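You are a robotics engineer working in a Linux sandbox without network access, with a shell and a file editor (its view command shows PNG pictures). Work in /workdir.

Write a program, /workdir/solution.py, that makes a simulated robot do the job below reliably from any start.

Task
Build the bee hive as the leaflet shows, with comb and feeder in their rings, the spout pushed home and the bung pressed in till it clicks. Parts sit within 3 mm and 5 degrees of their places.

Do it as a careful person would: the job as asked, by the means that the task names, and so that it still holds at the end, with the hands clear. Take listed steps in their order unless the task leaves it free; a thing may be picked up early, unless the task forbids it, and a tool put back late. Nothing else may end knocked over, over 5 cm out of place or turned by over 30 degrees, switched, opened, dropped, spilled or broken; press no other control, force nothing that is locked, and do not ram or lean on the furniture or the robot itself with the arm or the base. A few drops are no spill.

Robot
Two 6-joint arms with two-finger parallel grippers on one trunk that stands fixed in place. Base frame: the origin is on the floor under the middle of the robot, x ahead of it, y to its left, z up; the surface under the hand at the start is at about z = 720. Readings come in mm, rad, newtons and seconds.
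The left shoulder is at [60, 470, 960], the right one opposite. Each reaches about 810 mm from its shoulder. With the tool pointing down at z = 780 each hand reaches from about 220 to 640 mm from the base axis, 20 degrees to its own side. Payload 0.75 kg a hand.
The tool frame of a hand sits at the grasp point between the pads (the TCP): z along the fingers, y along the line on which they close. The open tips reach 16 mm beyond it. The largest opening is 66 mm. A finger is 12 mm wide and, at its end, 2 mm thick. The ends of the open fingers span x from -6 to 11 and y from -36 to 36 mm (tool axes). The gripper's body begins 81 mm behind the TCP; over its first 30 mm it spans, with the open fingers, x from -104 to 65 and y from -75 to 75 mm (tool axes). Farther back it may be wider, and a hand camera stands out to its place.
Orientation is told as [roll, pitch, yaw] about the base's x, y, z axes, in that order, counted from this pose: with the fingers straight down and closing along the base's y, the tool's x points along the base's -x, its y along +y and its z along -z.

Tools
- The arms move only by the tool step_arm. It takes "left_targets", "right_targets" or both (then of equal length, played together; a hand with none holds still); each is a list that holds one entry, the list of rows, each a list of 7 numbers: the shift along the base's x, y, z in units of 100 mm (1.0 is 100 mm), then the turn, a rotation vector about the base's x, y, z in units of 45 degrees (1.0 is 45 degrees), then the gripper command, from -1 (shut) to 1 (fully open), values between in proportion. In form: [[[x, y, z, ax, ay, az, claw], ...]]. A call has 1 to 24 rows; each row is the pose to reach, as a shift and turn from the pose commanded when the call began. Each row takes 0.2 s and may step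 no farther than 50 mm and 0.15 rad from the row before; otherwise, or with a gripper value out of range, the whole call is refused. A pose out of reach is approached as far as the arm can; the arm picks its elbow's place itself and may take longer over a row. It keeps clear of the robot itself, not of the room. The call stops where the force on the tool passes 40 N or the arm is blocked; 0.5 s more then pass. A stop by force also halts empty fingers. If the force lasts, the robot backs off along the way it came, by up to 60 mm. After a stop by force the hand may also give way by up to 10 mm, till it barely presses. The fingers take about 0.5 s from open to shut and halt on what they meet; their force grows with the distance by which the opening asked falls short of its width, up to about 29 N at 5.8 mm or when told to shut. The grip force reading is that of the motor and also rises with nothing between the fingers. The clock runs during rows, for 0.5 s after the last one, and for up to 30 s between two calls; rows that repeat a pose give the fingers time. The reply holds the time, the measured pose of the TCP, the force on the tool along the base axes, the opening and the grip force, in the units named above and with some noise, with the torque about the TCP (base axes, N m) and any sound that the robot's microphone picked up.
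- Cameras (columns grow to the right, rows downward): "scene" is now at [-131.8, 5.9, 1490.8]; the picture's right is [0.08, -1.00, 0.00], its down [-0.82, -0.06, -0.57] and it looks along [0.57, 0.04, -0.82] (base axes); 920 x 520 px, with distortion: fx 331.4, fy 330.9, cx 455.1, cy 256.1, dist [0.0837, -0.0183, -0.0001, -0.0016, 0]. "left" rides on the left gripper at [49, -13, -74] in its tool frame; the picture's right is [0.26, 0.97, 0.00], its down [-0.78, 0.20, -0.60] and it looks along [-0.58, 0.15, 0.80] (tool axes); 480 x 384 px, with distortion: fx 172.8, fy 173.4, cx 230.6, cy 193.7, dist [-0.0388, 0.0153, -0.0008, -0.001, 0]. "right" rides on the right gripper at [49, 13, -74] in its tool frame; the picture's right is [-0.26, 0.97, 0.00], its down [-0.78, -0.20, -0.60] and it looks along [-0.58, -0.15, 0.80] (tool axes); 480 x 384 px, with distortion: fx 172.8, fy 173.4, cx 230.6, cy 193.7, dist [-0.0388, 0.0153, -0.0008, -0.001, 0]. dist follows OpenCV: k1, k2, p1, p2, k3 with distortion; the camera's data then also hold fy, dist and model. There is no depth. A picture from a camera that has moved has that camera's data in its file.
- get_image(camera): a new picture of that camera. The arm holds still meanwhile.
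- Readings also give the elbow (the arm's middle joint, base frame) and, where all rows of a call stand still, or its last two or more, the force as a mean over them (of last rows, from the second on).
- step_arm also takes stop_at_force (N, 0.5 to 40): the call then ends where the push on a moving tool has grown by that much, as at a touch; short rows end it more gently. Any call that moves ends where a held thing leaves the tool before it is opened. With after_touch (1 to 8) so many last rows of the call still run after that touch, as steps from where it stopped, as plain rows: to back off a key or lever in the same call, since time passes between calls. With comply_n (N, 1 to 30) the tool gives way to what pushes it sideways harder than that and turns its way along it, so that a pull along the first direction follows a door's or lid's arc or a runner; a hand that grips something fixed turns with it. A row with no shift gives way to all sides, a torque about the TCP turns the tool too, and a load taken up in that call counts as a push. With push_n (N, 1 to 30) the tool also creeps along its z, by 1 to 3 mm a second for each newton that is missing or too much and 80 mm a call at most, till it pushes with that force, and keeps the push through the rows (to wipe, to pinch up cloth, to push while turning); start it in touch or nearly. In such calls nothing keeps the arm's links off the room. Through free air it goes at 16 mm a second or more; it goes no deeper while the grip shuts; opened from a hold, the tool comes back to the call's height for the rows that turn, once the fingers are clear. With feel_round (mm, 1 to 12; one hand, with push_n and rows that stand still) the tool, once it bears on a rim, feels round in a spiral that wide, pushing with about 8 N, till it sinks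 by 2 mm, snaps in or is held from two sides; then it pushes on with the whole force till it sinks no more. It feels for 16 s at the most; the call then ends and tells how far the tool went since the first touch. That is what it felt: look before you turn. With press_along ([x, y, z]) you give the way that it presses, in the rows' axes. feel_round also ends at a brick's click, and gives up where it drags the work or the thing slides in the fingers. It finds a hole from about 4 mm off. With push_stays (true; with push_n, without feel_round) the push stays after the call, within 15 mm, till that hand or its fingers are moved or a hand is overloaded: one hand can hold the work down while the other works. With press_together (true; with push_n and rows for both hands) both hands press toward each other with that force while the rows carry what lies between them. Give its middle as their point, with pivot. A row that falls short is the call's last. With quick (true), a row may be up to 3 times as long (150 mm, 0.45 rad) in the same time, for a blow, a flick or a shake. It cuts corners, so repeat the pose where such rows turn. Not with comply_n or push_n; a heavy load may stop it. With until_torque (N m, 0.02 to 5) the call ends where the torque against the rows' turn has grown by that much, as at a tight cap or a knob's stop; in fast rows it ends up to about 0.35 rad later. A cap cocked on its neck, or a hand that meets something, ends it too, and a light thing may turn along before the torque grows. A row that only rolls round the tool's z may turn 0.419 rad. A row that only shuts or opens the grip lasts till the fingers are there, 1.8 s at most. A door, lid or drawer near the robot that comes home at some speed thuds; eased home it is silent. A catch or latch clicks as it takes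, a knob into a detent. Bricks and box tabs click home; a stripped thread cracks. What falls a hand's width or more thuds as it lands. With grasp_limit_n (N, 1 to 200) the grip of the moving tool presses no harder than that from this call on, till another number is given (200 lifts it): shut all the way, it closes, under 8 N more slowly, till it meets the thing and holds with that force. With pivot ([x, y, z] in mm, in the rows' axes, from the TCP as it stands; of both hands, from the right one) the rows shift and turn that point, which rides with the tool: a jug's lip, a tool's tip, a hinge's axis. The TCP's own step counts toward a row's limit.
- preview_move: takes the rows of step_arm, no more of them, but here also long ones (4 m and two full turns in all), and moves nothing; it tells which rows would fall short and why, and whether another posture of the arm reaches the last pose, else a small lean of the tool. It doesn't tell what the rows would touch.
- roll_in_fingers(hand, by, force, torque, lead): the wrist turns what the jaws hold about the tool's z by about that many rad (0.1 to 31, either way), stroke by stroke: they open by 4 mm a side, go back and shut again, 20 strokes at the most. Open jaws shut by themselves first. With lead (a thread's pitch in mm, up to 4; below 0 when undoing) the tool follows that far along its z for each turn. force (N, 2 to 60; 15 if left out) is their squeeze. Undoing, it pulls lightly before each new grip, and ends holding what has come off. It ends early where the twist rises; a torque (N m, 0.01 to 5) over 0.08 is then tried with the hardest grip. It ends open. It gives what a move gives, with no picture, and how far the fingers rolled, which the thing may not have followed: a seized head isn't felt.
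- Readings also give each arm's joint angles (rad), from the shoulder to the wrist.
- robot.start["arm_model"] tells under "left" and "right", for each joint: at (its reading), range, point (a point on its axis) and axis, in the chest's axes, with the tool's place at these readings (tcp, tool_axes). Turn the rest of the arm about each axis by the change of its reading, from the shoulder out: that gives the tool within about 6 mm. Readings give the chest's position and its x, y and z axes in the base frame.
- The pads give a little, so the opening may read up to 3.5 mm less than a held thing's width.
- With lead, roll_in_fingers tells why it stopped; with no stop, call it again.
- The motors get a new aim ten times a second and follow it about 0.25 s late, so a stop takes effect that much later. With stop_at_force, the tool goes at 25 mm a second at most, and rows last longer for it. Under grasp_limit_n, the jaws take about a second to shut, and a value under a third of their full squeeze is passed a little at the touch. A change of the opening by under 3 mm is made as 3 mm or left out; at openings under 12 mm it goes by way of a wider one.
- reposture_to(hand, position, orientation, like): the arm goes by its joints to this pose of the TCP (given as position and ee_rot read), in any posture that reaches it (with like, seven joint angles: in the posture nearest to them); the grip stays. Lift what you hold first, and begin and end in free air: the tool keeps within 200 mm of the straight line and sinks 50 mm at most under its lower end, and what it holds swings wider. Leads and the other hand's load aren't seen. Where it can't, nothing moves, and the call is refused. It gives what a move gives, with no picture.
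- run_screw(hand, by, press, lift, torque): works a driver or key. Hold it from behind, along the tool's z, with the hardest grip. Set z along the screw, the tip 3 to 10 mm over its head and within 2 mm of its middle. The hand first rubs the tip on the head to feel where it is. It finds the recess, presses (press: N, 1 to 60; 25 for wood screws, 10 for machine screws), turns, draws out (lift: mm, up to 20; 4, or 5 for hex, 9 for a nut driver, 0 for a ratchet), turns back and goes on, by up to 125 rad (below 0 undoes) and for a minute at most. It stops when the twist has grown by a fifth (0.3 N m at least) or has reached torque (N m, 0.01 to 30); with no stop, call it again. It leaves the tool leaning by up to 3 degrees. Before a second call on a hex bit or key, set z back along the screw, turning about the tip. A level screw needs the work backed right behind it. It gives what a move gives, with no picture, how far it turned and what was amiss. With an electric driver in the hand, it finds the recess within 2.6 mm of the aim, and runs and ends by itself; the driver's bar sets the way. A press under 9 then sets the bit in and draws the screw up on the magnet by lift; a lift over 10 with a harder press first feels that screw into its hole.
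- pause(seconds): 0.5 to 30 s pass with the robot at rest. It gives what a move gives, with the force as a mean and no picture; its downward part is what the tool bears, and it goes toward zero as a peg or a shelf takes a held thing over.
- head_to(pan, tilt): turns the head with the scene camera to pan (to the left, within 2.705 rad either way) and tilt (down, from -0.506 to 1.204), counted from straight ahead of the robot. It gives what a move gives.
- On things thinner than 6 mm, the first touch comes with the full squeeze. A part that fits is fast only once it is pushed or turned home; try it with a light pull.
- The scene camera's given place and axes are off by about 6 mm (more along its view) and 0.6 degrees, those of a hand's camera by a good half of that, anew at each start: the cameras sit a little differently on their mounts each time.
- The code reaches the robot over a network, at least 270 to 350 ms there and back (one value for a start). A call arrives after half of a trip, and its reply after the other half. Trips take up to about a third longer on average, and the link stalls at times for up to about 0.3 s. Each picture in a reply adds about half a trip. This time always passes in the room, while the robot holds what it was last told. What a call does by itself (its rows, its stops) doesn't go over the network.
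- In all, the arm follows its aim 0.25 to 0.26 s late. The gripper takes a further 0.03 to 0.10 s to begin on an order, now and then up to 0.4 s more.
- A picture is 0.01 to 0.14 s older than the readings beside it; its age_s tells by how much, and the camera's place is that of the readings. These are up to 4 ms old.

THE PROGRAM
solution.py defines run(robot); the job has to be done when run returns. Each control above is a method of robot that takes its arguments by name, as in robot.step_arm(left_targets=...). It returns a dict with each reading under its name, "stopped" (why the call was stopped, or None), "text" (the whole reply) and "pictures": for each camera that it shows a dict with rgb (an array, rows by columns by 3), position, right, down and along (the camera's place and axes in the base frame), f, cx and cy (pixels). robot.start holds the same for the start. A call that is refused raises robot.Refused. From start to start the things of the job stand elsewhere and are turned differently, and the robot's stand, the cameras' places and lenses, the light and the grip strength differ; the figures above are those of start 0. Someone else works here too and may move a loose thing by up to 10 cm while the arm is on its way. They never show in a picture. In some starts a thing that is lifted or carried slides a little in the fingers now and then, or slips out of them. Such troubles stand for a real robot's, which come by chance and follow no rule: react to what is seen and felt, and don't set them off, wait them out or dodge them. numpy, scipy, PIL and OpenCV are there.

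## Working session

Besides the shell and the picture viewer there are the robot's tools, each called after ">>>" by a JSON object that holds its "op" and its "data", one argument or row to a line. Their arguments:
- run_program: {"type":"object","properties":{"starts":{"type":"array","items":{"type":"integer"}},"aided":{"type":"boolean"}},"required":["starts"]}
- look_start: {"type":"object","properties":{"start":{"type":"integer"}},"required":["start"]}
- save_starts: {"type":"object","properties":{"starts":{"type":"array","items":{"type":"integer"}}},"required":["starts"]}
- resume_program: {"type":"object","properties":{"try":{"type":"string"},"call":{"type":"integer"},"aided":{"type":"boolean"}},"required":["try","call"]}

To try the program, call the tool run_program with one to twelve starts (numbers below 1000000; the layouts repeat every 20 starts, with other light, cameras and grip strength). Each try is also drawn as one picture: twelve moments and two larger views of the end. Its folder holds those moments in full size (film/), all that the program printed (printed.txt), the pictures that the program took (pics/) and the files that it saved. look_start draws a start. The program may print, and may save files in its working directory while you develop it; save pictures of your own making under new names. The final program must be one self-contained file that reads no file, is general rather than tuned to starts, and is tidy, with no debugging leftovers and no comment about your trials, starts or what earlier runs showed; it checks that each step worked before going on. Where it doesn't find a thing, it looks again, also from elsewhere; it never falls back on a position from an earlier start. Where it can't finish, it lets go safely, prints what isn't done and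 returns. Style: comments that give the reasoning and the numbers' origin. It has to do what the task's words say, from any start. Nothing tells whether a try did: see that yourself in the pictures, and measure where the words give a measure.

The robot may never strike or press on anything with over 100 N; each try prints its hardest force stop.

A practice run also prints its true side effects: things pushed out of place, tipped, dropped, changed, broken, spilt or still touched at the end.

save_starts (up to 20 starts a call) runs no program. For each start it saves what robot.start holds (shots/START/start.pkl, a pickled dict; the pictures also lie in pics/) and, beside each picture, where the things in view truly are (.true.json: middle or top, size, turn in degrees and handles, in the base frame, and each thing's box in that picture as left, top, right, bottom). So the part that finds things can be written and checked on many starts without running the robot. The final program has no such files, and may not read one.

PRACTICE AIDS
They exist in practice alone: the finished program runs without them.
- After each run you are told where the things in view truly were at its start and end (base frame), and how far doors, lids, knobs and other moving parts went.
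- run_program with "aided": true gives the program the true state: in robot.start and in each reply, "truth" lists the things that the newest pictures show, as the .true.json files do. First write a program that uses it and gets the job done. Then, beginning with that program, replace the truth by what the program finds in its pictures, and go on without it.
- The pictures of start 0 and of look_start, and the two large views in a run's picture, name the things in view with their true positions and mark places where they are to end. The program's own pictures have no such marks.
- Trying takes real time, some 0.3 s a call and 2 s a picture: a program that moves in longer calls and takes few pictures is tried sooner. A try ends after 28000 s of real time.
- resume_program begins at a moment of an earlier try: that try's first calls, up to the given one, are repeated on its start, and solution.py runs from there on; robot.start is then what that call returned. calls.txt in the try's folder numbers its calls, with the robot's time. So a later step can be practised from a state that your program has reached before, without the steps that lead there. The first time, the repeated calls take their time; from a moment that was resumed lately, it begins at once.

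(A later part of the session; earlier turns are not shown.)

View /workdir/dev/v.png

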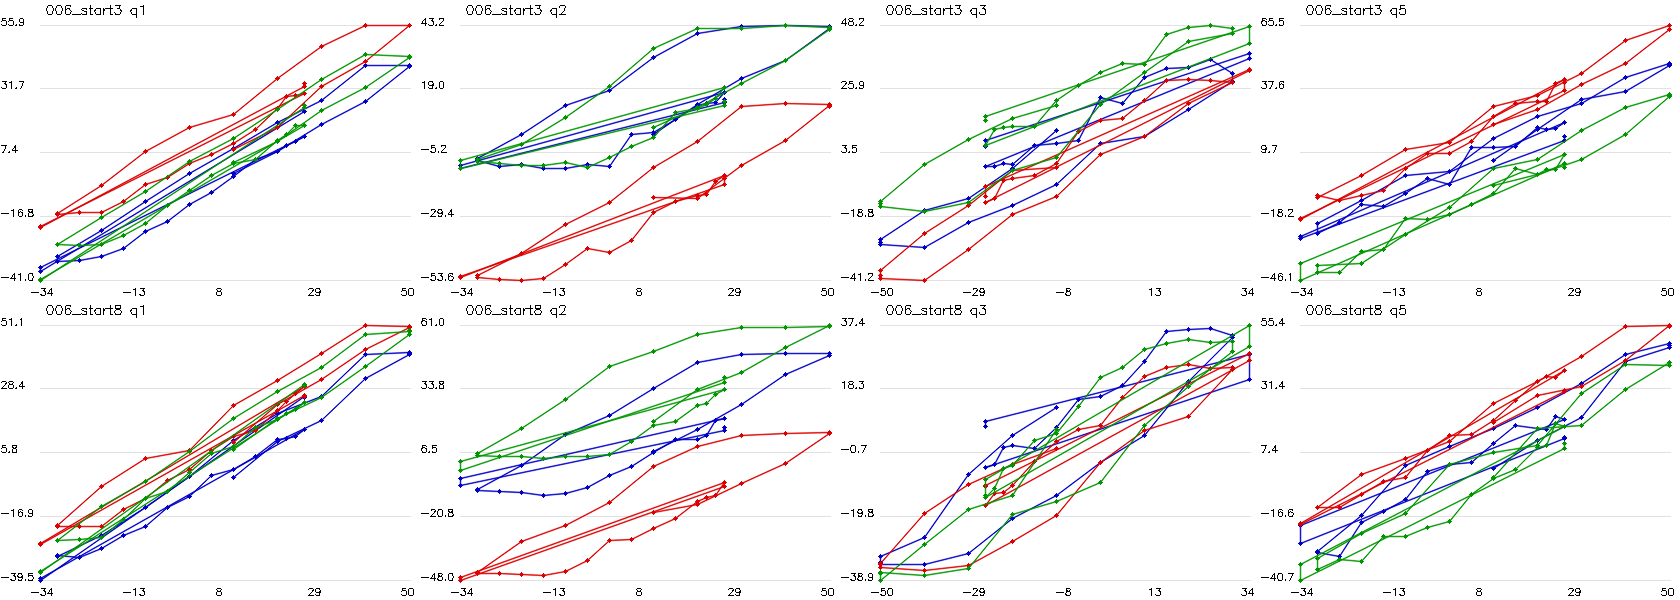

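```bash
cd /workdir; cat > dev/p5.py <<'E'
def jac(h,q):
    p,R=fk(h,q); J=[]
    for j in range(6):
        d=np.zeros(6); d[j]=1e-5; p2,R2=fk(h,q+d); J.append(np.r_[p2-p,rotvec(R2@R.T)]/1e-5)
    return np.array(J).T
def run(robot):
    np.set_printoptions(precision=1,suppress=True,linewidth=170)
    b = Bot(robot); rng=np.random.default_rng(2); T=truth_of(robot.start); press=[]
    def snap(h,tag):
        b.last=robot.pause(seconds=.7); b.snap(h,tag); b.log[-1]['after']={k:v for k,v in robot.pause(seconds=.5).items() if k not in('pictures','text','truth')}
    b.goto('left',[300,450,1050],R0); b.goto('right',[300,-450,1050],R0)
    for h,n,k in (('left','green riser frame',0),('right','yellow honey frame',1)):
        t=T[n][k]; c=np.array(t['centre']); m=0
        while m<16:
            v=b.view(h,c,rng.uniform(150,230),rng.uniform(-180,180),rng.uniform(35,90),pix=(rng.uniform(-.2,.2),-.45),zmin=815)
            if v is None: continue
            R=rot(unit(c-v[0]-v[1]@b.cam[h][0])*rng.uniform(-1,1))@v[1]; p=v[0]+v[1]@b.cam[h][0]-R@b.cam[h][0]; q=ik(h,p,R)
            if q is None or q[2]<.45 or q[4]<.3 or abs(q[3])>1.3 or abs(q[5])>2.8 or q[4]>2.05: continue
            if min((p+R@x)[2] for x in ([0,36,16],[0,-36,16],[65,75,-81],[65,-75,-81],[-104,75,-81],[-104,-75,-81]))<815: continue
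            b.goto(h,p,R,zs=840,hold=1); snap(h,(t['name'],t['centre'],t['yaw'])); m+=1
        b.goto(h,[300,450 if h=='left' else -450,1050],R0)
    # gripper pictures
    for yaw in (-90,-45,0,90):
        b.goto('left',[330,40,900],Rz(yaw)@R0)
        for g in ((1,-.4,-1) if yaw==-90 else (1,)):
            b.line('left',g=g,hold=3)
            for az,el,dist in ((90,8,230),(75,35,260)):
                v=b.view('right',[330,40,945],dist,az,el,pix=(0,-.35),zmin=815)
                if v is None: print('no view',az,el); continue
                b.goto('right',*v,hold=1); snap('right',f'grip {yaw} {g} {el}')
                if g!=1: break
            if yaw==-90: snap('left',f'own {g}')
        b.goto('right',[300,-350,1000],R0)
    b.goto('left',[300,450,1050],R0)
    # stiffness: press the board with shut fingers
    h='right'; p=np.array([395.,-215,790]); R=Rz(35)@Ry(-10)@R0
    b.goto(h,p,R,g=-1,hold=3); q0=ik(h,p,R); C=[fk(h,q0)]
    def send(c,**kw):
        p0,Ra=C[0]; p,R=fk(h,c)
        rows=[[float(v) for v in list((p-p0)/100)+list(rotvec(R@Ra.T)/(np.pi/4))+[-1]]]*3
        b.last=l=robot.step_arm(**{h+'_targets':[rows]},**kw); C[0]=(p,R)
        press.append((c,ik(h,*b.pose(h)),l[h+'_wrist_force'],l[h+'_ft_torque'])); print(p,b.pose(h)[0],l[h+'_wrist_force'],l[h+'_ft_torque'],l['stopped'])
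    for z in list(range(780,700,-8)): send(ik(h,np.r_[p[:2],z],R))
    c=ik(h,np.r_[p[:2],708],R)
    for j,a in enumerate((.02,.02,.02,.03,.03,.05)):
        for s in (1,-1,0): send(c+np.eye(6)[j]*a*s)
    for z in (730,760,790): send(ik(h,np.r_[p[:2],z],R))
    r=robot.step_arm(right_targets=[[[0,0,-.1*k,0,0,0,-1] for k in range(1,11)]],stop_at_force=4); print(r['text'])
    r=robot.step_arm(right_targets=[[[0,0,0,0,0,0,-1]]*3]); print(r['text'])
    b.last=robot.step_arm(right_targets=[[[0,0,.3,0,0,0,-1],[0,0,.6,0,0,0,-1],[0,0,.6,0,0,0,-1]]]); print(b.last['text'])
    pickle.dump(press,open('press.pkl','wb'))
    b.save()
E
cat dev/kin.py dev/bot.py dev/p5.py > solution.py
```

```text
(no output)
```

>>> {"op": "run_program", "data": {
  "starts": [7],
  "aided": true
}}

```text
start 7: the program ran to its end; ended at 441 s after 239 calls; force stops 1, the hardest at 43 N; side effects: none; picture: runs/007_start7/film.png
truly, at the start (base frame, mm): hive floor middle [507.0, -41.0, 738.0], turned 29.0 degrees; wax comb middle [603.0, 289.0, 744.0], turned 19.0 degrees; blue brood frame middle [395.0, 275.0, 763.0], turned -60.0 degrees; entrance spout middle [414.0, 150.0, 739.0], turned -87.0 degrees; green riser frame middle [576.0, 154.0, 756.0], turned -87.0 degrees; yellow honey frame middle [570.0, -235.0, 753.0], turned -90.0 degrees; yellow honey frame middle [412.0, -395.0, 753.0], turned -90.0 degrees; orange feeder middle [345.0, -194.0, 742.0], turned 92.0 degrees; hive lid middle [570.0, -395.0, 744.0], turned -90.0 degrees; cork bung middle [310.0, -392.0, 734.0], turned -150.0 degrees; honey board middle [495.0, -315.0, 735.0], turned -90.0 degrees; brood board middle [497.0, 230.0, 735.0], turned -87.0 degrees
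truly, at the end (base frame, mm): hive floor middle [507.0, -41.0, 738.0], turned 29.0 degrees; wax comb middle [603.0, 289.0, 744.0], turned 19.0 degrees; blue brood frame middle [395.0, 275.0, 763.0], turned -60.0 degrees; entrance spout middle [414.0, 150.0, 739.0], turned -87.0 degrees; green riser frame middle [576.0, 154.0, 756.0], turned -87.0 degrees; yellow honey frame middle [570.0, -234.0, 753.0], turned -90.0 degrees; yellow honey frame middle [411.0, -393.0, 753.0], turned -90.0 degrees; orange feeder middle [345.0, -192.0, 742.0], turned 91.0 degrees; hive lid middle [569.0, -394.0, 744.0], turned -90.0 degrees; cork bung middle [310.0, -392.0, 734.0], turned -150.0 degrees; honey board middle [494.0, -313.0, 735.0], turned -90.0 degrees; bee hive leaflet middle [810.0, -86.0, 853.0], turned -99.0 degrees; brood board middle [497.0, 230.0, 735.0], turned -87.0 degrees
truly, parts that move: corn mill crank turns from 0 (shut) to 360 (open) degrees: -0 at the start, -0 to -0 on the way, -0 at the end
s: [0.087, -0.358, 0.0, 1.957, 0.017, 1.581, 0.091]
left_elbow: [10.9, 473.9, 1262.0]
right_position: [401.0, -214.4, 746.6]
right_ee_rot: [0.014, -0.218, 0.592]
right_wrist_force: [1.3, 1.1, 2.1]
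right_ft_torque: [0.07, -0.04, -0.03]
right_opening: 0.0
right_gripper_force: 0.0
right_joint angles: [0.642, 0.548, 0.0, 1.969, 0.007, 0.407, 0.04]
right_elbow: [226.0, -346.0, 1185.1]
right joints allow a turn about the tool's z of: [2.967, -3.142]
chest position: [0.0, -0.0, 960.1]
chest axes: [[1.0, 0.0, 0.0], [0.0, 1.0, 0.0], [0.0, 0.0, 1.0]]
head pan, tilt: [0.047, 0.99]
stops so far: 1, the hardest at 43 N
stopped in row 8 (right hand): the force on the tool changed by as much as was asked; the commanded pose now lies on the row's line, as far along as the tool got
t: 439.0
left_position: [301.5, 445.4, 1054.1]
left_ee_rot: [-0.014, 0.038, 0.005]
left_wrist_force: [0.1, 1.0, 0.0]
left_mean force: [0.11, -0.23, 0.08]
left_ft_torque: [0.0, 0.0, 0.01]
left_opening: 66.1
left_gripper_force: 0.1
left_joint angles: [0.087, -0.358, 0.0, 1.957, 0.017, 1.581, 0.091]
left_elbow: [10.9, 473.9, 1262.0]
right_position: [400.7, -214.6, 746.6]
right_ee_rot: [0.014, -0.216, 0.592]
right_wrist_force: [1.7, 1.0, -0.2]
right_mean force: [1.32, 1.27, 0.14]
right_ft_torque: [0.01, -0.05, -0.02]
right_opening: 0.0
right_gripper_force: 0.0
right_joint angles: [0.642, 0.548, 0.0, 1.969, 0.009, 0.408, 0.04]
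right_elbow: [226.0, -346.0, 1185.1]
right joints allow a turn about the tool's z of: [2.967, -3.142]
chest position: [0.0, -0.0, 960.1]
chest axes: [[1.0, 0.0, 0.0], [0.0, 1.0, 0.0], [0.0, 0.0, 1.0]]
head pan, tilt: [0.047, 0.99]
stops so far: 1, the hardest at 43 N
t: 440.4
left_position: [301.5, 445.4, 1054.1]
left_ee_rot: [-0.014, 0.038, 0.005]
left_wrist_force: [0.2, 0.0, -0.2]
left_ft_torque: [-0.01, -0.01, 0.0]
left_opening: 66.1
left_gripper_force: 0.1
left_joint angles: [0.087, -0.36, 0.0, 1.957, 0.017, 1.581, 0.091]
left_elbow: [10.9, 473.9, 1262.0]
right_position: [395.9, -218.5, 798.8]
right_ee_rot: [0.012, -0.189, 0.592]
right_wrist_force: [0.0, -1.3, -1.6]
right_ft_torque: [0.03, -0.05, 0.0]
right_opening: 0.0
right_gripper_force: 0.0
right_joint angles: [0.641, 0.41, 0.0, 1.965, 0.007, 0.578, 0.042]
right_elbow: [200.0, -366.0, 1210.8]
right joints allow a turn about the tool's z of: [2.967, -2.967]
chest position: [0.0, -0.0, 960.1]
chest axes: [[1.0, 0.0, 0.0], [0.0, 1.0, 0.0], [0.0, 0.0, 1.0]]
head pan, tilt: [0.047, 0.99]
stops so far: 1, the hardest at 43 N
```

```bash
cd /workdir; grep -n -v -E "^(left_|right_|chest|head|right joints|t:)" runs/007_start7/printed.txt | cut -c1-260 | head -70
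```

```text
1:[ 395. -215.  780.] [ 395.  -220.2  780.3] [0.1, -0.6, 1.4] [-0.03, 0.06, -0.01] None
2:[ 395. -215.  772.] [ 395.2 -219.8  772.7] [-0.8, -0.9, 0.9] [-0.01, 0.04, 0.02] None
3:[ 395. -215.  764.] [ 395.  -219.9  764.6] [0.4, -1.0, 1.2] [-0.02, 0.04, 0.0] None
4:[ 395. -215.  756.] [ 395.1 -219.5  757. ] [-0.2, -0.5, 1.9] [-0.02, 0.06, -0.04] None
5:[ 395. -215.  748.] [ 394.4 -219.9  748.7] [0.6, 0.0, 1.8] [-0.06, 0.06, -0.01] None
6:[ 395. -215.  740.] [ 394.8 -219.1  746.2] [-5.0, -4.7, 14.0] [-0.2, 0.23, 0.01] None
7:[ 395. -215.  732.] [ 396.6 -217.8  746.2] [-8.4, -8.9, 28.5] [-0.26, 0.37, -0.01] None
8:[ 395. -215.  724.] [ 400.  -217.9  746.6] [0.4, -0.1, 0.0] [0.04, -0.01, 0.03] stopped in row 3 (right hand): the force on the tool passed its limit at 43 N (the readings are from after the stop); the commanded pose is now the measured one
9:[ 395. -215.  716.] [ 401.6 -216.7  746.4] [-3.8, -3.8, 12.2] [-0.12, 0.17, 0.04] None
10:[ 395. -215.  708.] [ 403.4 -215.2  746.5] [-9.9, -7.5, 27.2] [-0.23, 0.35, -0.02] None
11:[ 389.8 -208.4  708. ] [ 404.  -214.2  746.5] [-6.0, -8.5, 25.8] [-0.26, 0.29, 0.04] None
12:[ 400.  -221.8  708. ] [ 404.2 -214.2  746.4] [-9.3, -4.5, 25.8] [-0.19, 0.31, 0.05] None
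13:[ 395. -215.  708.] [ 404.4 -214.2  746.5] [-8.2, -5.8, 24.8] [-0.14, 0.19, 0.03] None
14:[ 390.9 -218.1  699.6] [ 404.5 -214.1  746.3] [-11.1, -8.4, 36.3] [-0.26, 0.39, 0.01] None
15:[ 398.9 -212.   716.5] [ 405.4 -213.5  746.6] [-4.9, -3.3, 11.9] [-0.08, 0.15, 0.03] None
16:[ 395. -215.  708.] [ 405.8 -213.4  746.5] [-8.7, -6.1, 24.8] [-0.12, 0.21, -0.03] None
17:[ 387.8 -220.5  704.3] [ 405.8 -213.4  746.5] [-2.4, -2.8, 26.7] [-0.17, 0.24, -0.01] None
18:[ 402.2 -209.5  711.9] [ 410.5 -209.8  746.4] [-7.8, -6.9, 21.4] [-0.13, 0.16, 0.03] None
19:[ 395. -215.  708.] [ 410.4 -210.   746.5] [-2.5, -3.1, 21.0] [-0.19, 0.16, 0.01] None
20:[ 393.7 -213.3  708. ] [ 410.6 -210.1  746.5] [-0.1, -2.7, 19.2] [-0.17, 0.12, 0.13] None
21:[ 396.4 -216.7  708. ] [ 410.3 -209.7  746.5] [-2.2, 0.1, 17.9] [-0.03, 0.12, -0.03] None
22:[ 395. -215.  708.] [ 410.4 -209.7  746.5] [0.2, -2.2, 18.5] [-0.14, 0.13, 0.09] None
23:[ 390.4 -218.7  707.1] [ 409.6 -210.   746.5] [2.9, 2.3, 13.3] [0.08, -0.13, -0.03] None
24:[ 399.6 -211.3  709.1] [ 411.1 -208.8  746.3] [-5.2, -5.1, 21.9] [-0.18, 0.25, -0.03] None
25:[ 395. -215.  708.] [ 411.  -208.9  746.4] [-0.9, -0.5, 17.8] [-0.04, 0.09, -0.02] None
26:[ 395. -215.  708.] [ 411.2 -209.2  746.4] [1.8, 0.3, 14.2] [0.03, -0.03, 0.05] None
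27:[ 395. -215.  708.] [ 410.7 -208.5  746.4] [2.0, 0.8, 15.5] [-0.03, 0.06, -0.03] None
28:[ 395. -215.  708.] [ 410.9 -208.7  746.4] [0.7, 0.5, 15.9] [-0.02, 0.05, 0.0] None
29:[ 395. -215.  730.] [ 398.8 -218.   748.4] [1.4, 0.9, -2.6] [0.0, -0.05, 0.05] None
30:[ 395. -215.  760.] [ 398.5 -216.9  777.3] [1.5, 1.5, -1.4] [0.03, -0.04, 0.0] None
31:[ 395. -215.  790.] [ 396.2 -219.   804.9] [-0.5, -0.1, -3.0] [0.02, -0.03, 0.01] None
53:stops so far: 1, the hardest at 43 N
54:stopped in row 8 (right hand): the force on the tool changed by as much as was asked; the commanded pose now lies on the row's line, as far along as the tool got
78:stops so far: 1, the hardest at 43 N
100:stops so far: 1, the hardest at 43 N
```

```bash
cd /workdir/dev; cat >> kin.py <<'E'
def jac(h,q):
    p,R=fk(h,q); J=[]
    for j in range(6):
        d=np.zeros(6); d[j]=1e-5; p2,R2=fk(h,q+d); J.append(np.r_[p2-p,rotvec(R2@R.T)]/1e-5)
    return np.array(J).T
E
python3 - <<'E'
from vis0 import *
from show import *
np.set_printoptions(precision=3,suppress=True,linewidth=170)
P=pickle.load(open('../runs/007_start7/press.pkl','rb'))[8:28]
tau=np.array([jac('right',q).T@np.r_[np.array(F)/1000,M] for c,q,F,M in P]); d=np.array([q-c for c,q,F,M in P])
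for j in range(6):
    a=np.polyfit(d[:,j],tau[:,j],1); print(j,a,np.std(tau[:,j]-np.polyval(a,d[:,j])).round(3),np.ptp(tau[:,j]).round(2))
L=load('007')
for h in SH:
    X=[];dr=[]
    for e in L:
        if e['cam']!=h: continue
        s=e['after']; X.append(inv(T_of(R_of(s[h+'_ee_rot']),s[h+'_position']))@View(e['pic']).T); dr.append(np.array(s[h+'_position'])-e['state'][h+'_position'])
    t=np.array([x[:3,3] for x in X]); r=Rot.from_matrix([x[:3,:3] for x in X]); m=r.mean()
    print(h,len(X),t.mean(0),t.std(0),(r*m.inv()).as_rotvec().std(0)*1e3,'drift',np.std(dr,0)); print(np.round(m.as_matrix(),4).tolist(), m.as_rotvec().round(4).tolist())
G=[e for e in L if isinstance(e['tag'],str)]
print([e['tag'] for e in G])
grid([crop(e,240,170,170,1.25) for e in G if e['tag'].startswith('grip')][:8]+[crop(e,240,192,240,.88,ry=192) for e in G if e['tag'].startswith('own')],4)
E
```

```text
0 [59.661  0.756] 0.286 2.23
1 [191.55   11.677] 0.731 8.44
2 [189.088  -6.702] 0.661 4.87
3 [ 8.84  -0.249] 0.091 0.44
4 [89.897 -0.109] 0.365 3.11
5 [-3.161 -0.073] 0.042 0.18
left 19 [ 48.675 -12.902 -74.566] [0.475 0.418 0.242] [0.952 0.616 0.76 ] drift [0.163 0.206 0.262]
[[0.2566, -0.7754, -0.577], [0.9665, 0.206, 0.153], [0.0002, -0.597, 0.8023]] [-0.544, -0.4188, 1.2636]
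right 26 [ 48.444  12.653 -74.062] [0.477 0.431 0.311] [1.055 1.06  1.023] drift [0.243 0.142 0.304]
[[-0.2554, -0.776, -0.5767], [0.9668, -0.205, -0.1524], [0.0001, -0.5965, 0.8026]] [-0.4481, -0.582, 1.7587]
['grip -90 1 8', 'grip -90 1 35', 'own 1', 'grip -90 -0.4 8', 'own -0.4', 'grip -90 -1 8', 'own -1', 'grip -45 1 8', 'grip -45 1 35', 'grip 0 1 8', 'grip 0 1 35', 'grip 90 1 8', 'grip 90 1 35']
```

View /workdir/dev/v.png

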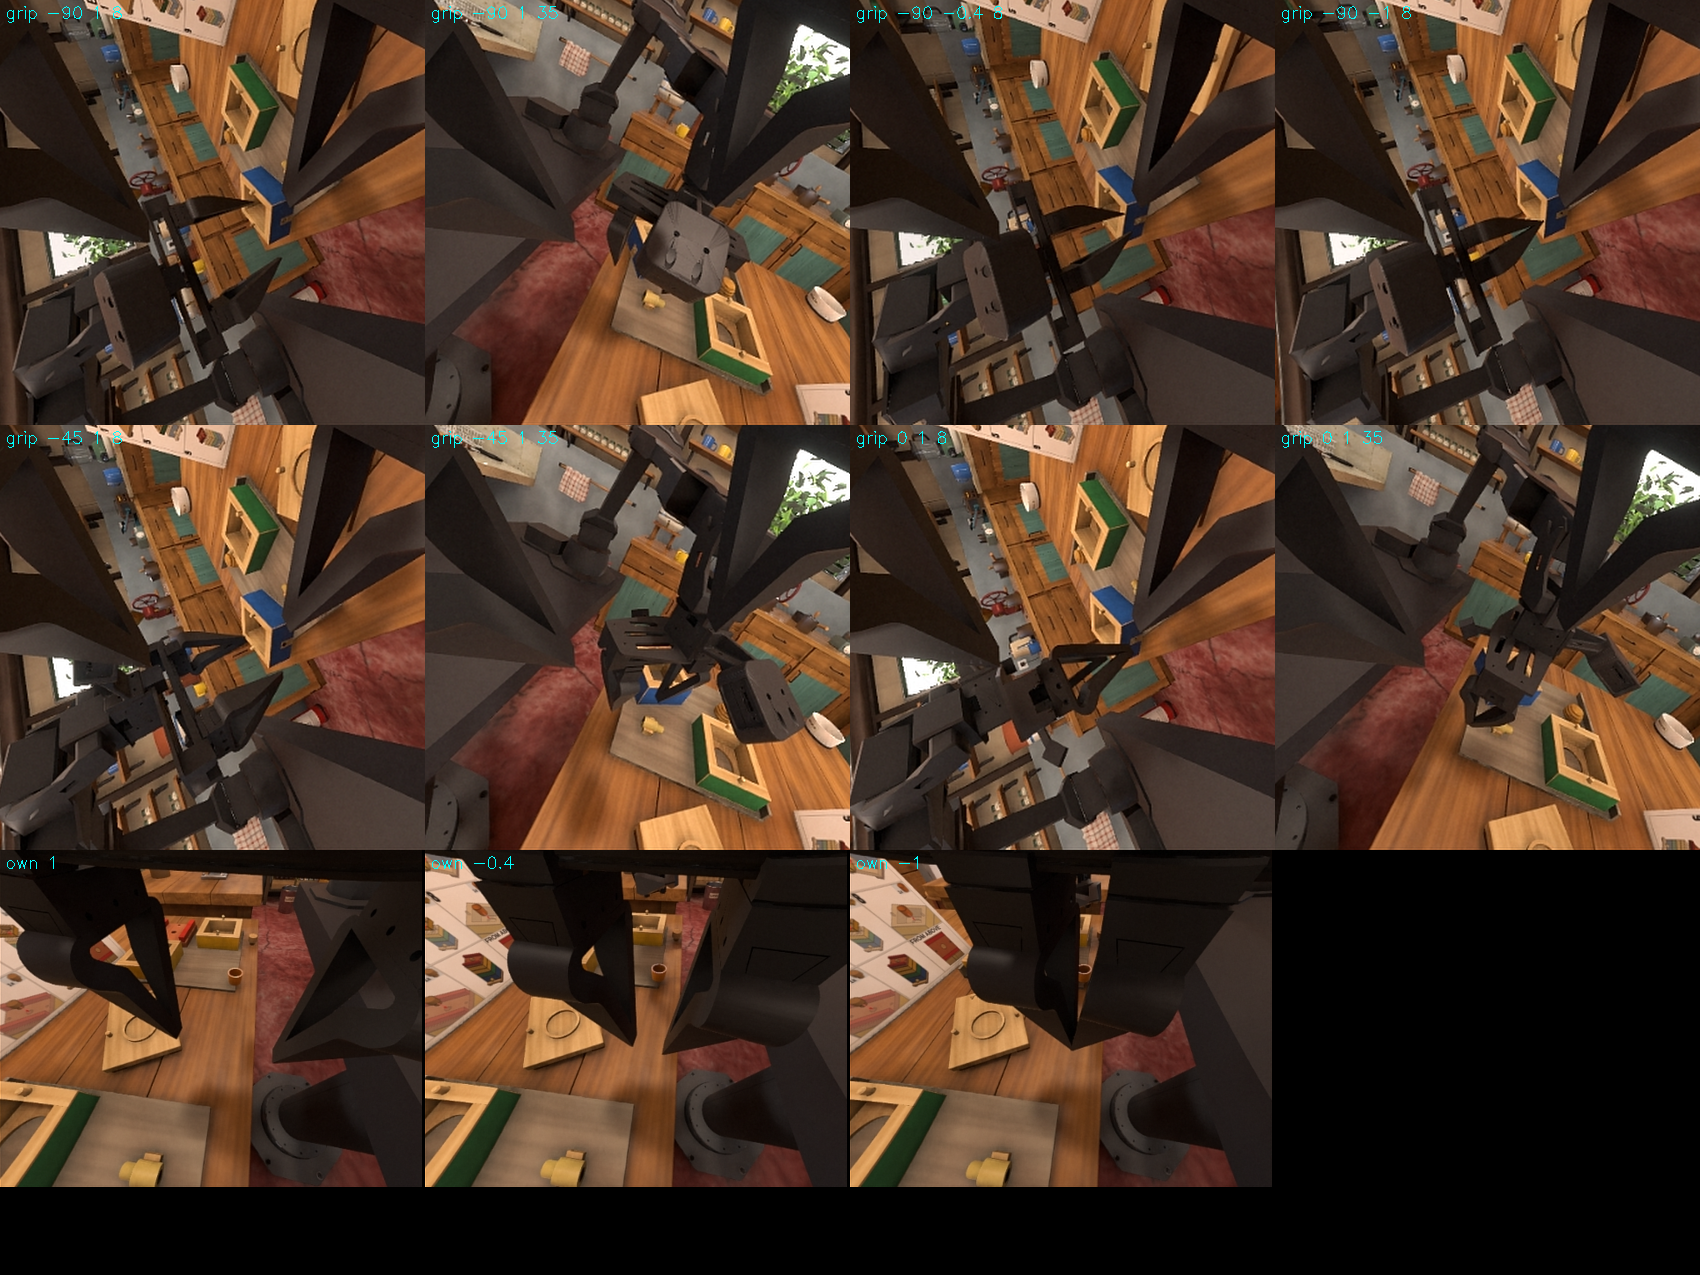

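```bash
cd /workdir/dev; cat > e3.py <<'E'
from vis0 import *
from show import *
from g2 import frame
from scipy.optimize import least_squares
np.set_printoptions(precision=2,suppress=True,linewidth=170)
pg=dict(px=53.5,pr=4,ph=11,pt=2.4,i=44.5)
P={'gree':dict(h=45,b=5,cr=30,**pg),'yell':dict(h=40,b=5,rr=22,ri=19.5,rh=3,sl=34.5,**pg)}
L=load('007'); XN={'left':T_of(rot([-0.544,-0.4188,1.2636]),[48.6,-12.9,-74.3]),'right':T_of(rot([-0.4481,-0.582,1.7587]),[48.6,12.9,-74.3])}
cal={}
for h in SH:
    S=[]
    for e in L:
        if isinstance(e['tag'],str) or e['cam']!=h: continue
        n,c,yaw=e['tag']; par=P[n[:4]]; v=View(e['pic']); W=T_of(Rz(yaw),(c[0],c[1],728)); T=inv(v.T)@W
        E,B=frame(par,inv(T)[:3,3]); T,sc=coarse(v,T,E,B); T=refine(v,T,E,B)[0]; E,B=frame(par,inv(T)[:3,3]); T,inl,rms=refine(v,T,E,B,(3,2,1.5,1.5))
        Tc=v.T@inv(XN[h]); a=e['after']; s=e['state']
        pm=(np.array(a[h+'_position'])+s[h+'_position'])/2
        S.append(dict(T=T,W=W,cam=ik(h,Tc[:3,3],Tc[:3,:3]),tcp=ik(h,pm,R_of(a[h+'_ee_rot'])),mix=ik(h,pm,Tc[:3,:3]),joint=q6(a,h),e=e))
    print(h,'fk(joints)-tcp',np.std([fk(h,d['joint'])[0]-d['e']['after'][h+'_position'] for d in S],0),'fk(joints)-cam',np.std([fk(h,d['joint'])[0]-fk(h,d['cam'])[0] for d in S],0))
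    for src in ('cam','tcp','mix','joint'):
        def res(x):
            r=[]
            for d in S:
                p,R=fk(h,d[src]+x[:6]/57.3); C=T_of(R,p)@XN[h]@T_of(rot(x[9:12]/57.3),x[6:9]); W=d['W']@T_of(Rz(x[14]),[x[12],x[13],0]); Tp=C@d['T']
                r.append(np.r_[Tp[:3,3]-W[:3,3],np.degrees(rotvec(Tp[:3,:3]@W[:3,:3].T))])
            return np.array(r)
        pri=np.r_[[.3]*3,[.1]*3,[.1]*3,[1]*3,[1]*3]
        x=least_squares(lambda x:np.r_[res(x).ravel(),x*pri],np.zeros(15),loss='soft_l1').x
        print(h,src,np.sqrt((res(x)**2).mean(0)),x)
        if src=='cam': cal[h]=x
pickle.dump(cal,open('cal007.pkl','wb'))
def tool(h,st): 
    p,R=fk(h,ik(h,np.array(st[h+'_position']),R_of(st[h+'_ee_rot']))+cal[h][:6]/57.3); return T_of(R,p)
def cam(h,st): x=cal[h]; return tool(h,st)@XN[h]@T_of(rot(x[9:12]/57.3),x[6:9])
ims=[]
for e in L:
    if e['tag'] in ('grip -90 1 8','grip -90 -1 8','grip 0 1 8','grip 90 1 8'):
        v=View(e['pic']); v.img=255*(v.img/255)**.5; T=inv(cam('right',e['after']))@tool('left',e['after'])
        side='grip 0' in e['tag']; ax=(1,0,0) if side else (0,1,0); eye=inv(T)[:3,3]; print(e['tag'],eye)
        o=(0,33*np.sign(eye[1]),-55) if side else (0,0,-55); s=3
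        im=ortho(v,T,o,ax,(0,0,-1),110 if side else 90,85,s); w=110 if side else 90
        for a in range(-100,101,20):
            cv2.line(im,((a+w)*s,0),((a+w)*s,2000),(0,255,255) if a==0 else (90,160,90)); cv2.putText(im,str(a),((a+w)*s,12),0,.4,(255,255,0))
        for z in range(-140,31,20):
            cv2.line(im,(0,(z+140)*s),(2000,(z+140)*s),(0,255,255) if z==0 else (90,160,90)); cv2.putText(im,str(z),(0,(z+140)*s),0,.4,(255,255,0))
        ims.append(im)
grid(ims,2)
E
python3 e3.py
```

```text
left fk(joints)-tcp [0.27 0.3  0.41] fk(joints)-cam [0.26 0.33 0.46]
left cam [0.15 0.26 0.27 0.29 0.09 0.05] [ 0.75  0.13  0.04 -2.25 -0.63 -4.45  4.3   2.67 -5.11 -0.32  0.06  0.05 -0.04  0.01 -0.32]
left tcp [0.12 0.21 0.28 0.28 0.11 0.08] [ 0.8   0.11 -0.03 -2.23 -0.55 -4.46  4.44  2.54 -5.   -0.32  0.05  0.05  0.02  0.1  -0.38]
left mix [0.13 0.2  0.27 0.28 0.09 0.06] [ 0.8   0.11 -0.02 -2.25 -0.54 -4.43  4.42  2.54 -5.03 -0.32  0.06  0.05  0.    0.07 -0.35]
left joint [0.35 0.34 0.42 0.33 0.15 0.1 ] [ 0.74  0.08  0.04 -2.14 -0.58 -4.23  4.39  2.43 -5.33 -0.42  0.05  0.04  0.12  0.21 -0.16]
right fk(joints)-tcp [0.26 0.18 0.27] fk(joints)-cam [0.29 0.32 0.29]
right cam [0.19 0.14 0.2  0.11 0.29 0.06] [ 0.41  0.23 -0.28 -0.91 -0.02 -1.62 -2.19 -0.45 -1.04  0.18  0.13  0.1  -0.16  1.73  0.1 ]
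right tcp [0.23 0.17 0.17 0.13 0.28 0.08] [ 0.35  0.22 -0.3  -0.92 -0.01 -1.6  -2.16 -0.63 -0.72  0.17  0.11  0.08 -0.16  1.21  0.02]
right mix [0.23 0.15 0.16 0.11 0.29 0.07] [ 0.37  0.21 -0.29 -0.92 -0.02 -1.61 -2.18 -0.66 -0.67  0.19  0.1   0.08 -0.15  1.24  0.06]
right joint [0.41 0.28 0.23 0.14 0.3  0.1 ] [ 0.33  0.18 -0.32 -0.9   0.07 -1.55 -2.07 -0.73 -0.57  0.14  0.1   0.08 -0.17  1.35 -0.03]
grip -90 1 8 [-233.37   16.09  -85.26]
grip -90 -1 8 [-229.58   14.88  -85.77]
grip 0 1 8 [ -18.85 -223.95  -82.26]
grip 90 1 8 [224.51 -15.59 -79.91]
```

View /workdir/dev/v.png

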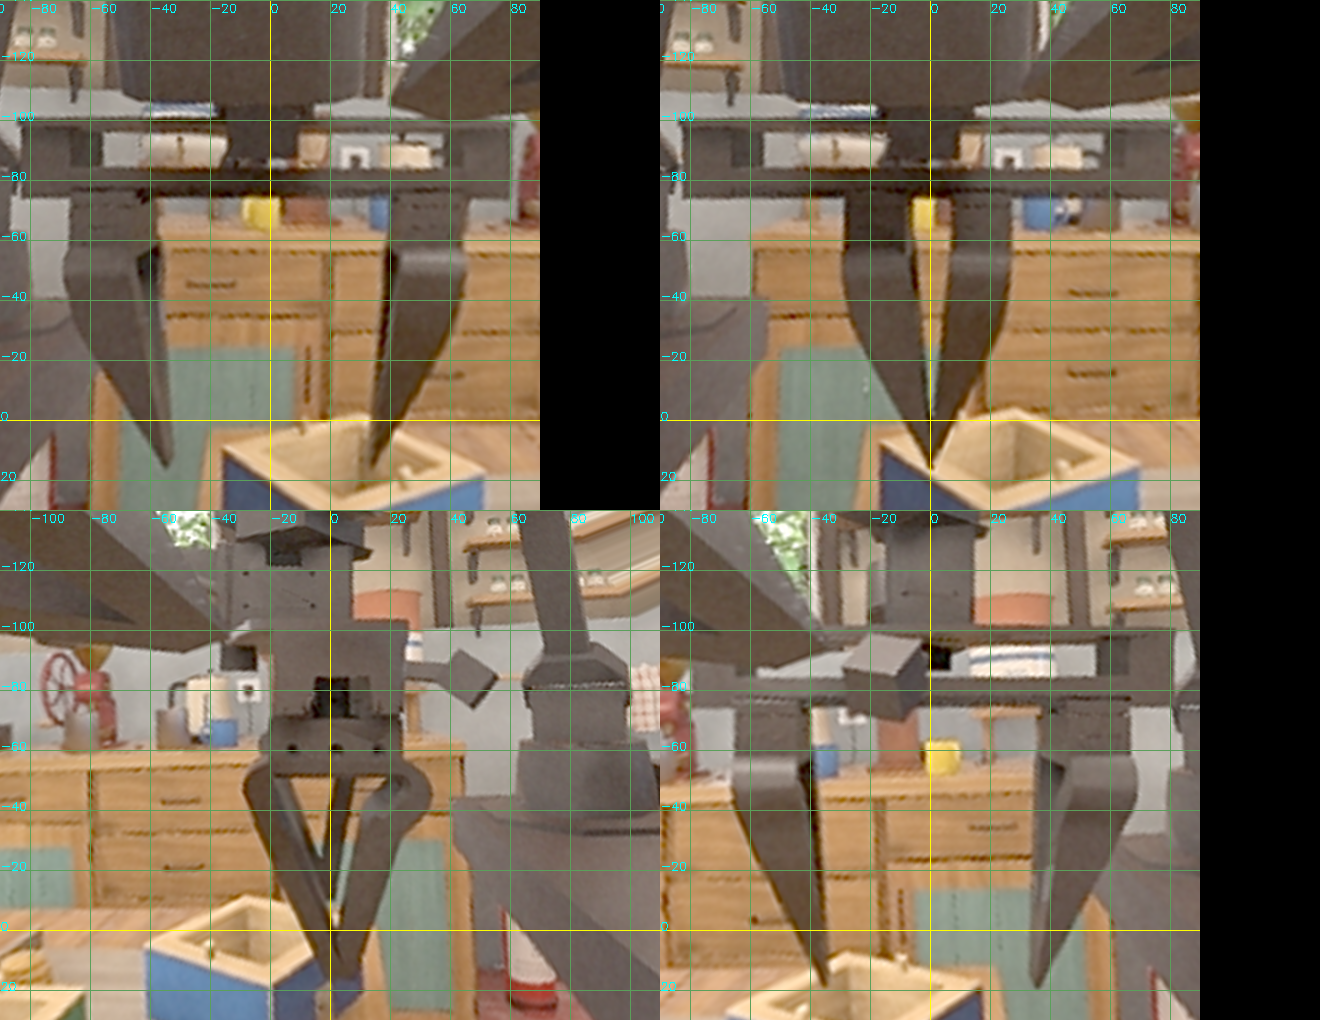

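```bash
cd /workdir; cat > dev/p6.py <<'E'
def run(robot):
    b = Bot(robot); rng=np.random.default_rng(3); T=truth_of(robot.start)
    PT=([0,36,16],[0,-36,16],[65,75,-81],[65,-75,-81],[-104,75,-81],[-104,-75,-81])
    def snap(h,tag):
        b.last=robot.pause(seconds=.5); b.snap(h,tag)
    def look(h,tag,c,dist,az,el,zmin,pix=(0,-.45)):
        for d in (dist,dist+25,dist+50,dist+90):
            v=b.view(h,c,d,az,el,zmin=zmin,pix=pix)
            if v is not None:
                p,R=v; up=p+[0,0,50]
                if ik(h,up,R) is not None: b.goto(h,up,R,zs=830); b.line(h,p,R,hold=1); snap(h,tag); b.line(h,up,R)
                else: b.goto(h,p,R,zs=830,hold=1); snap(h,tag)
                return
        print('no view',tag,az,el)
    b.goto('left',[300,450,1050],R0); b.goto('right',[300,-450,1050],R0)
    for h,n,k in (('left','green riser frame',0),('right','yellow honey frame',1)):
        t=T[n][k]; c=np.array(t['centre']); m=0
        while m<8:
            v=b.view(h,c,rng.uniform(140,190),rng.uniform(-180,180),rng.uniform(35,90),pix=(rng.uniform(-.2,.2),-.45),zmin=815)
            if v is None: continue
            R=rot(unit(c-v[0]-v[1]@b.cam[h][0])*rng.uniform(-1,1))@v[1]; p=v[0]+v[1]@b.cam[h][0]-R@b.cam[h][0]; q=ik(h,p,R)
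            if q is None or q[2]<.45 or q[4]<.3 or abs(q[3])>1.3 or abs(q[5])>2.8 or q[4]>2.05: continue
            if min((p+R@x)[2] for x in PT)<815: continue
            b.goto(h,p,R,zs=840,hold=1); snap(h,(t['name'],t['centre'],t['yaw'])); m+=1
        if h=='left':
            c=T['entrance spout'][0]['centre']
            for az,el in ((0,88),(0,25),(90,25),(45,30),(20,55)): look(h,'spout',c,115,az,el,760,pix=(0,-.2))
            c=T['wax comb'][0]['centre']
            for az,el in ((0,88),(-60,35),(-80,25)): look(h,'comb',c,125,az,el,765,pix=(0,-.2))
            t=T['blue brood frame'][0]; n_=Rz(t['yaw'])@np.array([0,-1,0]); az=t['yaw']+90
            for a,el in ((0,25),(35,35),(-35,35)): look(h,'blue',np.array(t['centre'])+62*n_,150,az+a,el,770)
            c=T['hive floor'][0]['centre']
            for az,el in ((-45,25),(0,20),(-20,70)): look(h,'floor',c,190,az,el,795)
            look(h,'rim',[640,120,735],200,-20,60,815)
        else:
            c=T['orange feeder'][0]['centre']
            for az,el in ((0,88),(0,30),(60,35),(20,55)): look(h,'feeder',c,120,az,el,785,pix=(0,-.2))
            c=T['cork bung'][0]['centre']
            for az,el in ((0,88),(0,15),(90,20),(45,30)): look(h,'bung',c,115,az,el,750,pix=(0,-.2))
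            c=T['hive lid'][0]['centre']
            for az,el in ((0,88),(0,45),(80,30),(100,45),(-60,55)): look(h,'lid',c,160,az,el,795)
            c=T['hive floor'][0]['centre']
            for az,el in ((45,30),(10,25)): look(h,'floor',c,200,az,el,795)
        b.goto(h,[300,450 if h=='left' else -450,1050],R0)
    robot.head_to(pan=0,tilt=.85); b.snap('scene','scene')
    b.save()
E
cat dev/kin.py dev/bot.py dev/p6.py > solution.py
```

```text
(no output)
```

>>> {"op": "run_program", "data": {
  "starts": [7],
  "aided": true
}}

```text
start 7: the program ran to its end; ended at 320 s after 201 calls; force stops 1, the hardest at 40 N; side effects: none; picture: runs/008_start7/film.png
truly, at the start (base frame, mm): hive floor middle [507.0, -41.0, 738.0], turned 29.0 degrees; wax comb middle [603.0, 289.0, 744.0], turned 19.0 degrees; blue brood frame middle [395.0, 275.0, 763.0], turned -60.0 degrees; entrance spout middle [414.0, 150.0, 739.0], turned -87.0 degrees; green riser frame middle [576.0, 154.0, 756.0], turned -87.0 degrees; yellow honey frame middle [570.0, -235.0, 753.0], turned -90.0 degrees; yellow honey frame middle [412.0, -395.0, 753.0], turned -90.0 degrees; orange feeder middle [345.0, -194.0, 742.0], turned 92.0 degrees; hive lid middle [570.0, -395.0, 744.0], turned -90.0 degrees; cork bung middle [310.0, -392.0, 734.0], turned -150.0 degrees; honey board middle [495.0, -315.0, 735.0], turned -90.0 degrees; brood board middle [497.0, 230.0, 735.0], turned -87.0 degrees
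truly, at the end (base frame, mm): hive floor middle [507.0, -41.0, 738.0], turned 29.0 degrees; wax comb middle [603.0, 289.0, 744.0], turned 19.0 degrees; blue brood frame middle [395.0, 275.0, 763.0], turned -60.0 degrees; entrance spout middle [414.0, 150.0, 739.0], turned -87.0 degrees; green riser frame middle [576.0, 154.0, 756.0], turned -87.0 degrees; yellow honey frame middle [570.0, -235.0, 753.0], turned -90.0 degrees; yellow honey frame middle [412.0, -395.0, 753.0], turned -90.0 degrees; orange feeder middle [345.0, -194.0, 742.0], turned 92.0 degrees; hive lid middle [570.0, -395.0, 744.0], turned -90.0 degrees; cork bung middle [310.0, -392.0, 734.0], turned -150.0 degrees; corn mill crank middle [510.0, -729.0, 905.0], turned to -0.0 degrees (shut 0.0, open 360.0); honey board middle [495.0, -315.0, 735.0], turned -90.0 degrees
truly, parts that move: corn mill crank turns from 0 (shut) to 360 (open) degrees: -0 at the start, -0 to -0 on the way, -0 at the end
no view spout 90 25
FELL SHORT left [613.07920788 131.02163474 902.10612642] [596.  108.7 885. ] t: 149.1
left_position: [596.0, 108.7, 885.0]
left_ee_rot: [-0.021, -0.265, -0.433]
left_wrist_force: [-0.2, 1.0, -0.1]
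left_ft_torque: [-0.05, -0.01, 0.04]
left_opening: 66.1
left_gripper_force: 0.1

FELL SHORT right [ 239.03536998 -392.11885094  816.75154587] [ 278.8 -393.8  853.5] t: 235.6
left_position: [301.2, 451.4, 1061.5]
left_ee_rot: [0.007, -0.012, -0.009]
left_wrist_force: [-0.3, 0.2, 0.4]
left_ft_torque: [0.0, 0.0, -0.02]
left_opening: 66.1
left_gripper_force: 0.1
left
FELL SHORT right [ 312.54622781 -436.43171009  814.03131176] [ 365.8 -477.6  839.9] t: 247.5
left_position: [301.2, 451.4, 1061.5]
left_ee_rot: [0.007, -0.012, -0.009]
left_wrist_force: [-1.2, -0.4, 0.2]
left_ft_torque: [-0.01, -0.01, 0.01]
left_opening: 66.1
left_gripper_force: 0.0

STOP stopped in row 10 (right hand): the force on the tool passed its limit at 40 N (the readings are from after the stop); the commanded pose is now the measured one
```

```bash
cd /workdir/dev; cat > g3.py <<'E'
from vis0 import *
from show import *
from g2 import frame
from scipy.optimize import least_squares
np.set_printoptions(precision=2,suppress=True,linewidth=170)
pg=dict(px=53.5,pr=4,ph=11,pt=2.4,i=44.5)
P={'gree':dict(h=45,b=5,cr=30,**pg),'yell':dict(h=40,b=5,rr=22,ri=19.5,rh=3,sl=34.5,**pg)}
XN={'left':T_of(rot([-0.544,-0.4188,1.2636]),[48.6,-12.9,-74.3]),'right':T_of(rot([-0.4481,-0.582,1.7587]),[48.6,12.9,-74.3])}
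cal=pickle.load(open('cal007.pkl','rb')); L=load('008'); V=[]
for i,e in enumerate(L):
    v=View(e['pic']); h=e['cam']
    if h!='scene':
        Tc=v.T@inv(XN[h]); x=cal[h]; q=ik(h,Tc[:3,3],Tc[:3,:3]); q=q6(e['state'],h) if q is None else q
        p,R=fk(h,q+x[:6]/57.3); v.T=T_of(R,p)@XN[h]@T_of(rot(x[9:12]/57.3),x[6:9])
    v.tag=e['tag']; v.cam=h; V.append(v)
def gridim(v,W,o,ax,ay,wx,wy,s,step=5,gam=.8):
    img=v.img; v.img=255*(img/255)**gam; im=ortho(v,inv(v.T)@W,o,ax,ay,wx,wy,s); v.img=img; ov=im.copy()
    for a in range(-200,201,step):
        c=(0,255,255) if a==0 else (200,255,200)
        cv2.line(ov,(int((a+wx)*s),0),(int((a+wx)*s),2000),c); cv2.line(ov,(0,int((wy-a)*s)),(2000,int((wy-a)*s)),c)
    im=cv2.addWeighted(im,.75,ov,.25,0)
    for a in range(-200,201,2*step): cv2.putText(im,str(a),(int((a+wx)*s),10),0,.35,(255,255,0)); cv2.putText(im,str(a),(0,int((wy-a)*s)),0,.35,(255,255,0))
    return im
if __name__=='__main__':
    print([(i,v.tag) for i,v in enumerate(V) if isinstance(v.tag,str)])
    ims=[]
    for i,v in enumerate(V):
        if v.tag in('spout','comb','feeder','bung'):
            c={'spout':(414,150,739),'comb':(603,289,744),'feeder':(345,-194,742),'bung':(310,-392,734)}[v.tag]
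            d=unit(v.T[:3,3]-c); ax=unit(np.cross([0,0,1],d)); im=gridim(v,np.eye(4),c,ax,np.cross(d,ax),32,32,5.5)
            cv2.putText(im,'%d el%.0f d%.0f'%(i,np.degrees(np.arcsin(d[2])),np.linalg.norm(v.T[:3,3]-c)),(100,340),0,.5,(255,255,255)); ims.append(im)
    grid(ims,5)
E
python3 g3.py
```

```text
[(8, 'spout'), (9, 'spout'), (10, 'spout'), (11, 'spout'), (12, 'comb'), (13, 'comb'), (14, 'comb'), (15, 'blue'), (16, 'blue'), (17, 'blue'), (18, 'floor'), (19, 'floor'), (20, 'floor'), (21, 'rim'), (30, 'feeder'), (31, 'feeder'), (32, 'feeder'), (33, 'feeder'), (34, 'bung'), (35, 'bung'), (36, 'bung'), (37, 'bung'), (38, 'lid'), (39, 'lid'), (40, 'lid'), (41, 'lid'), (42, 'lid'), (43, 'floor'), (44, 'floor'), (45, 'scene')]
```

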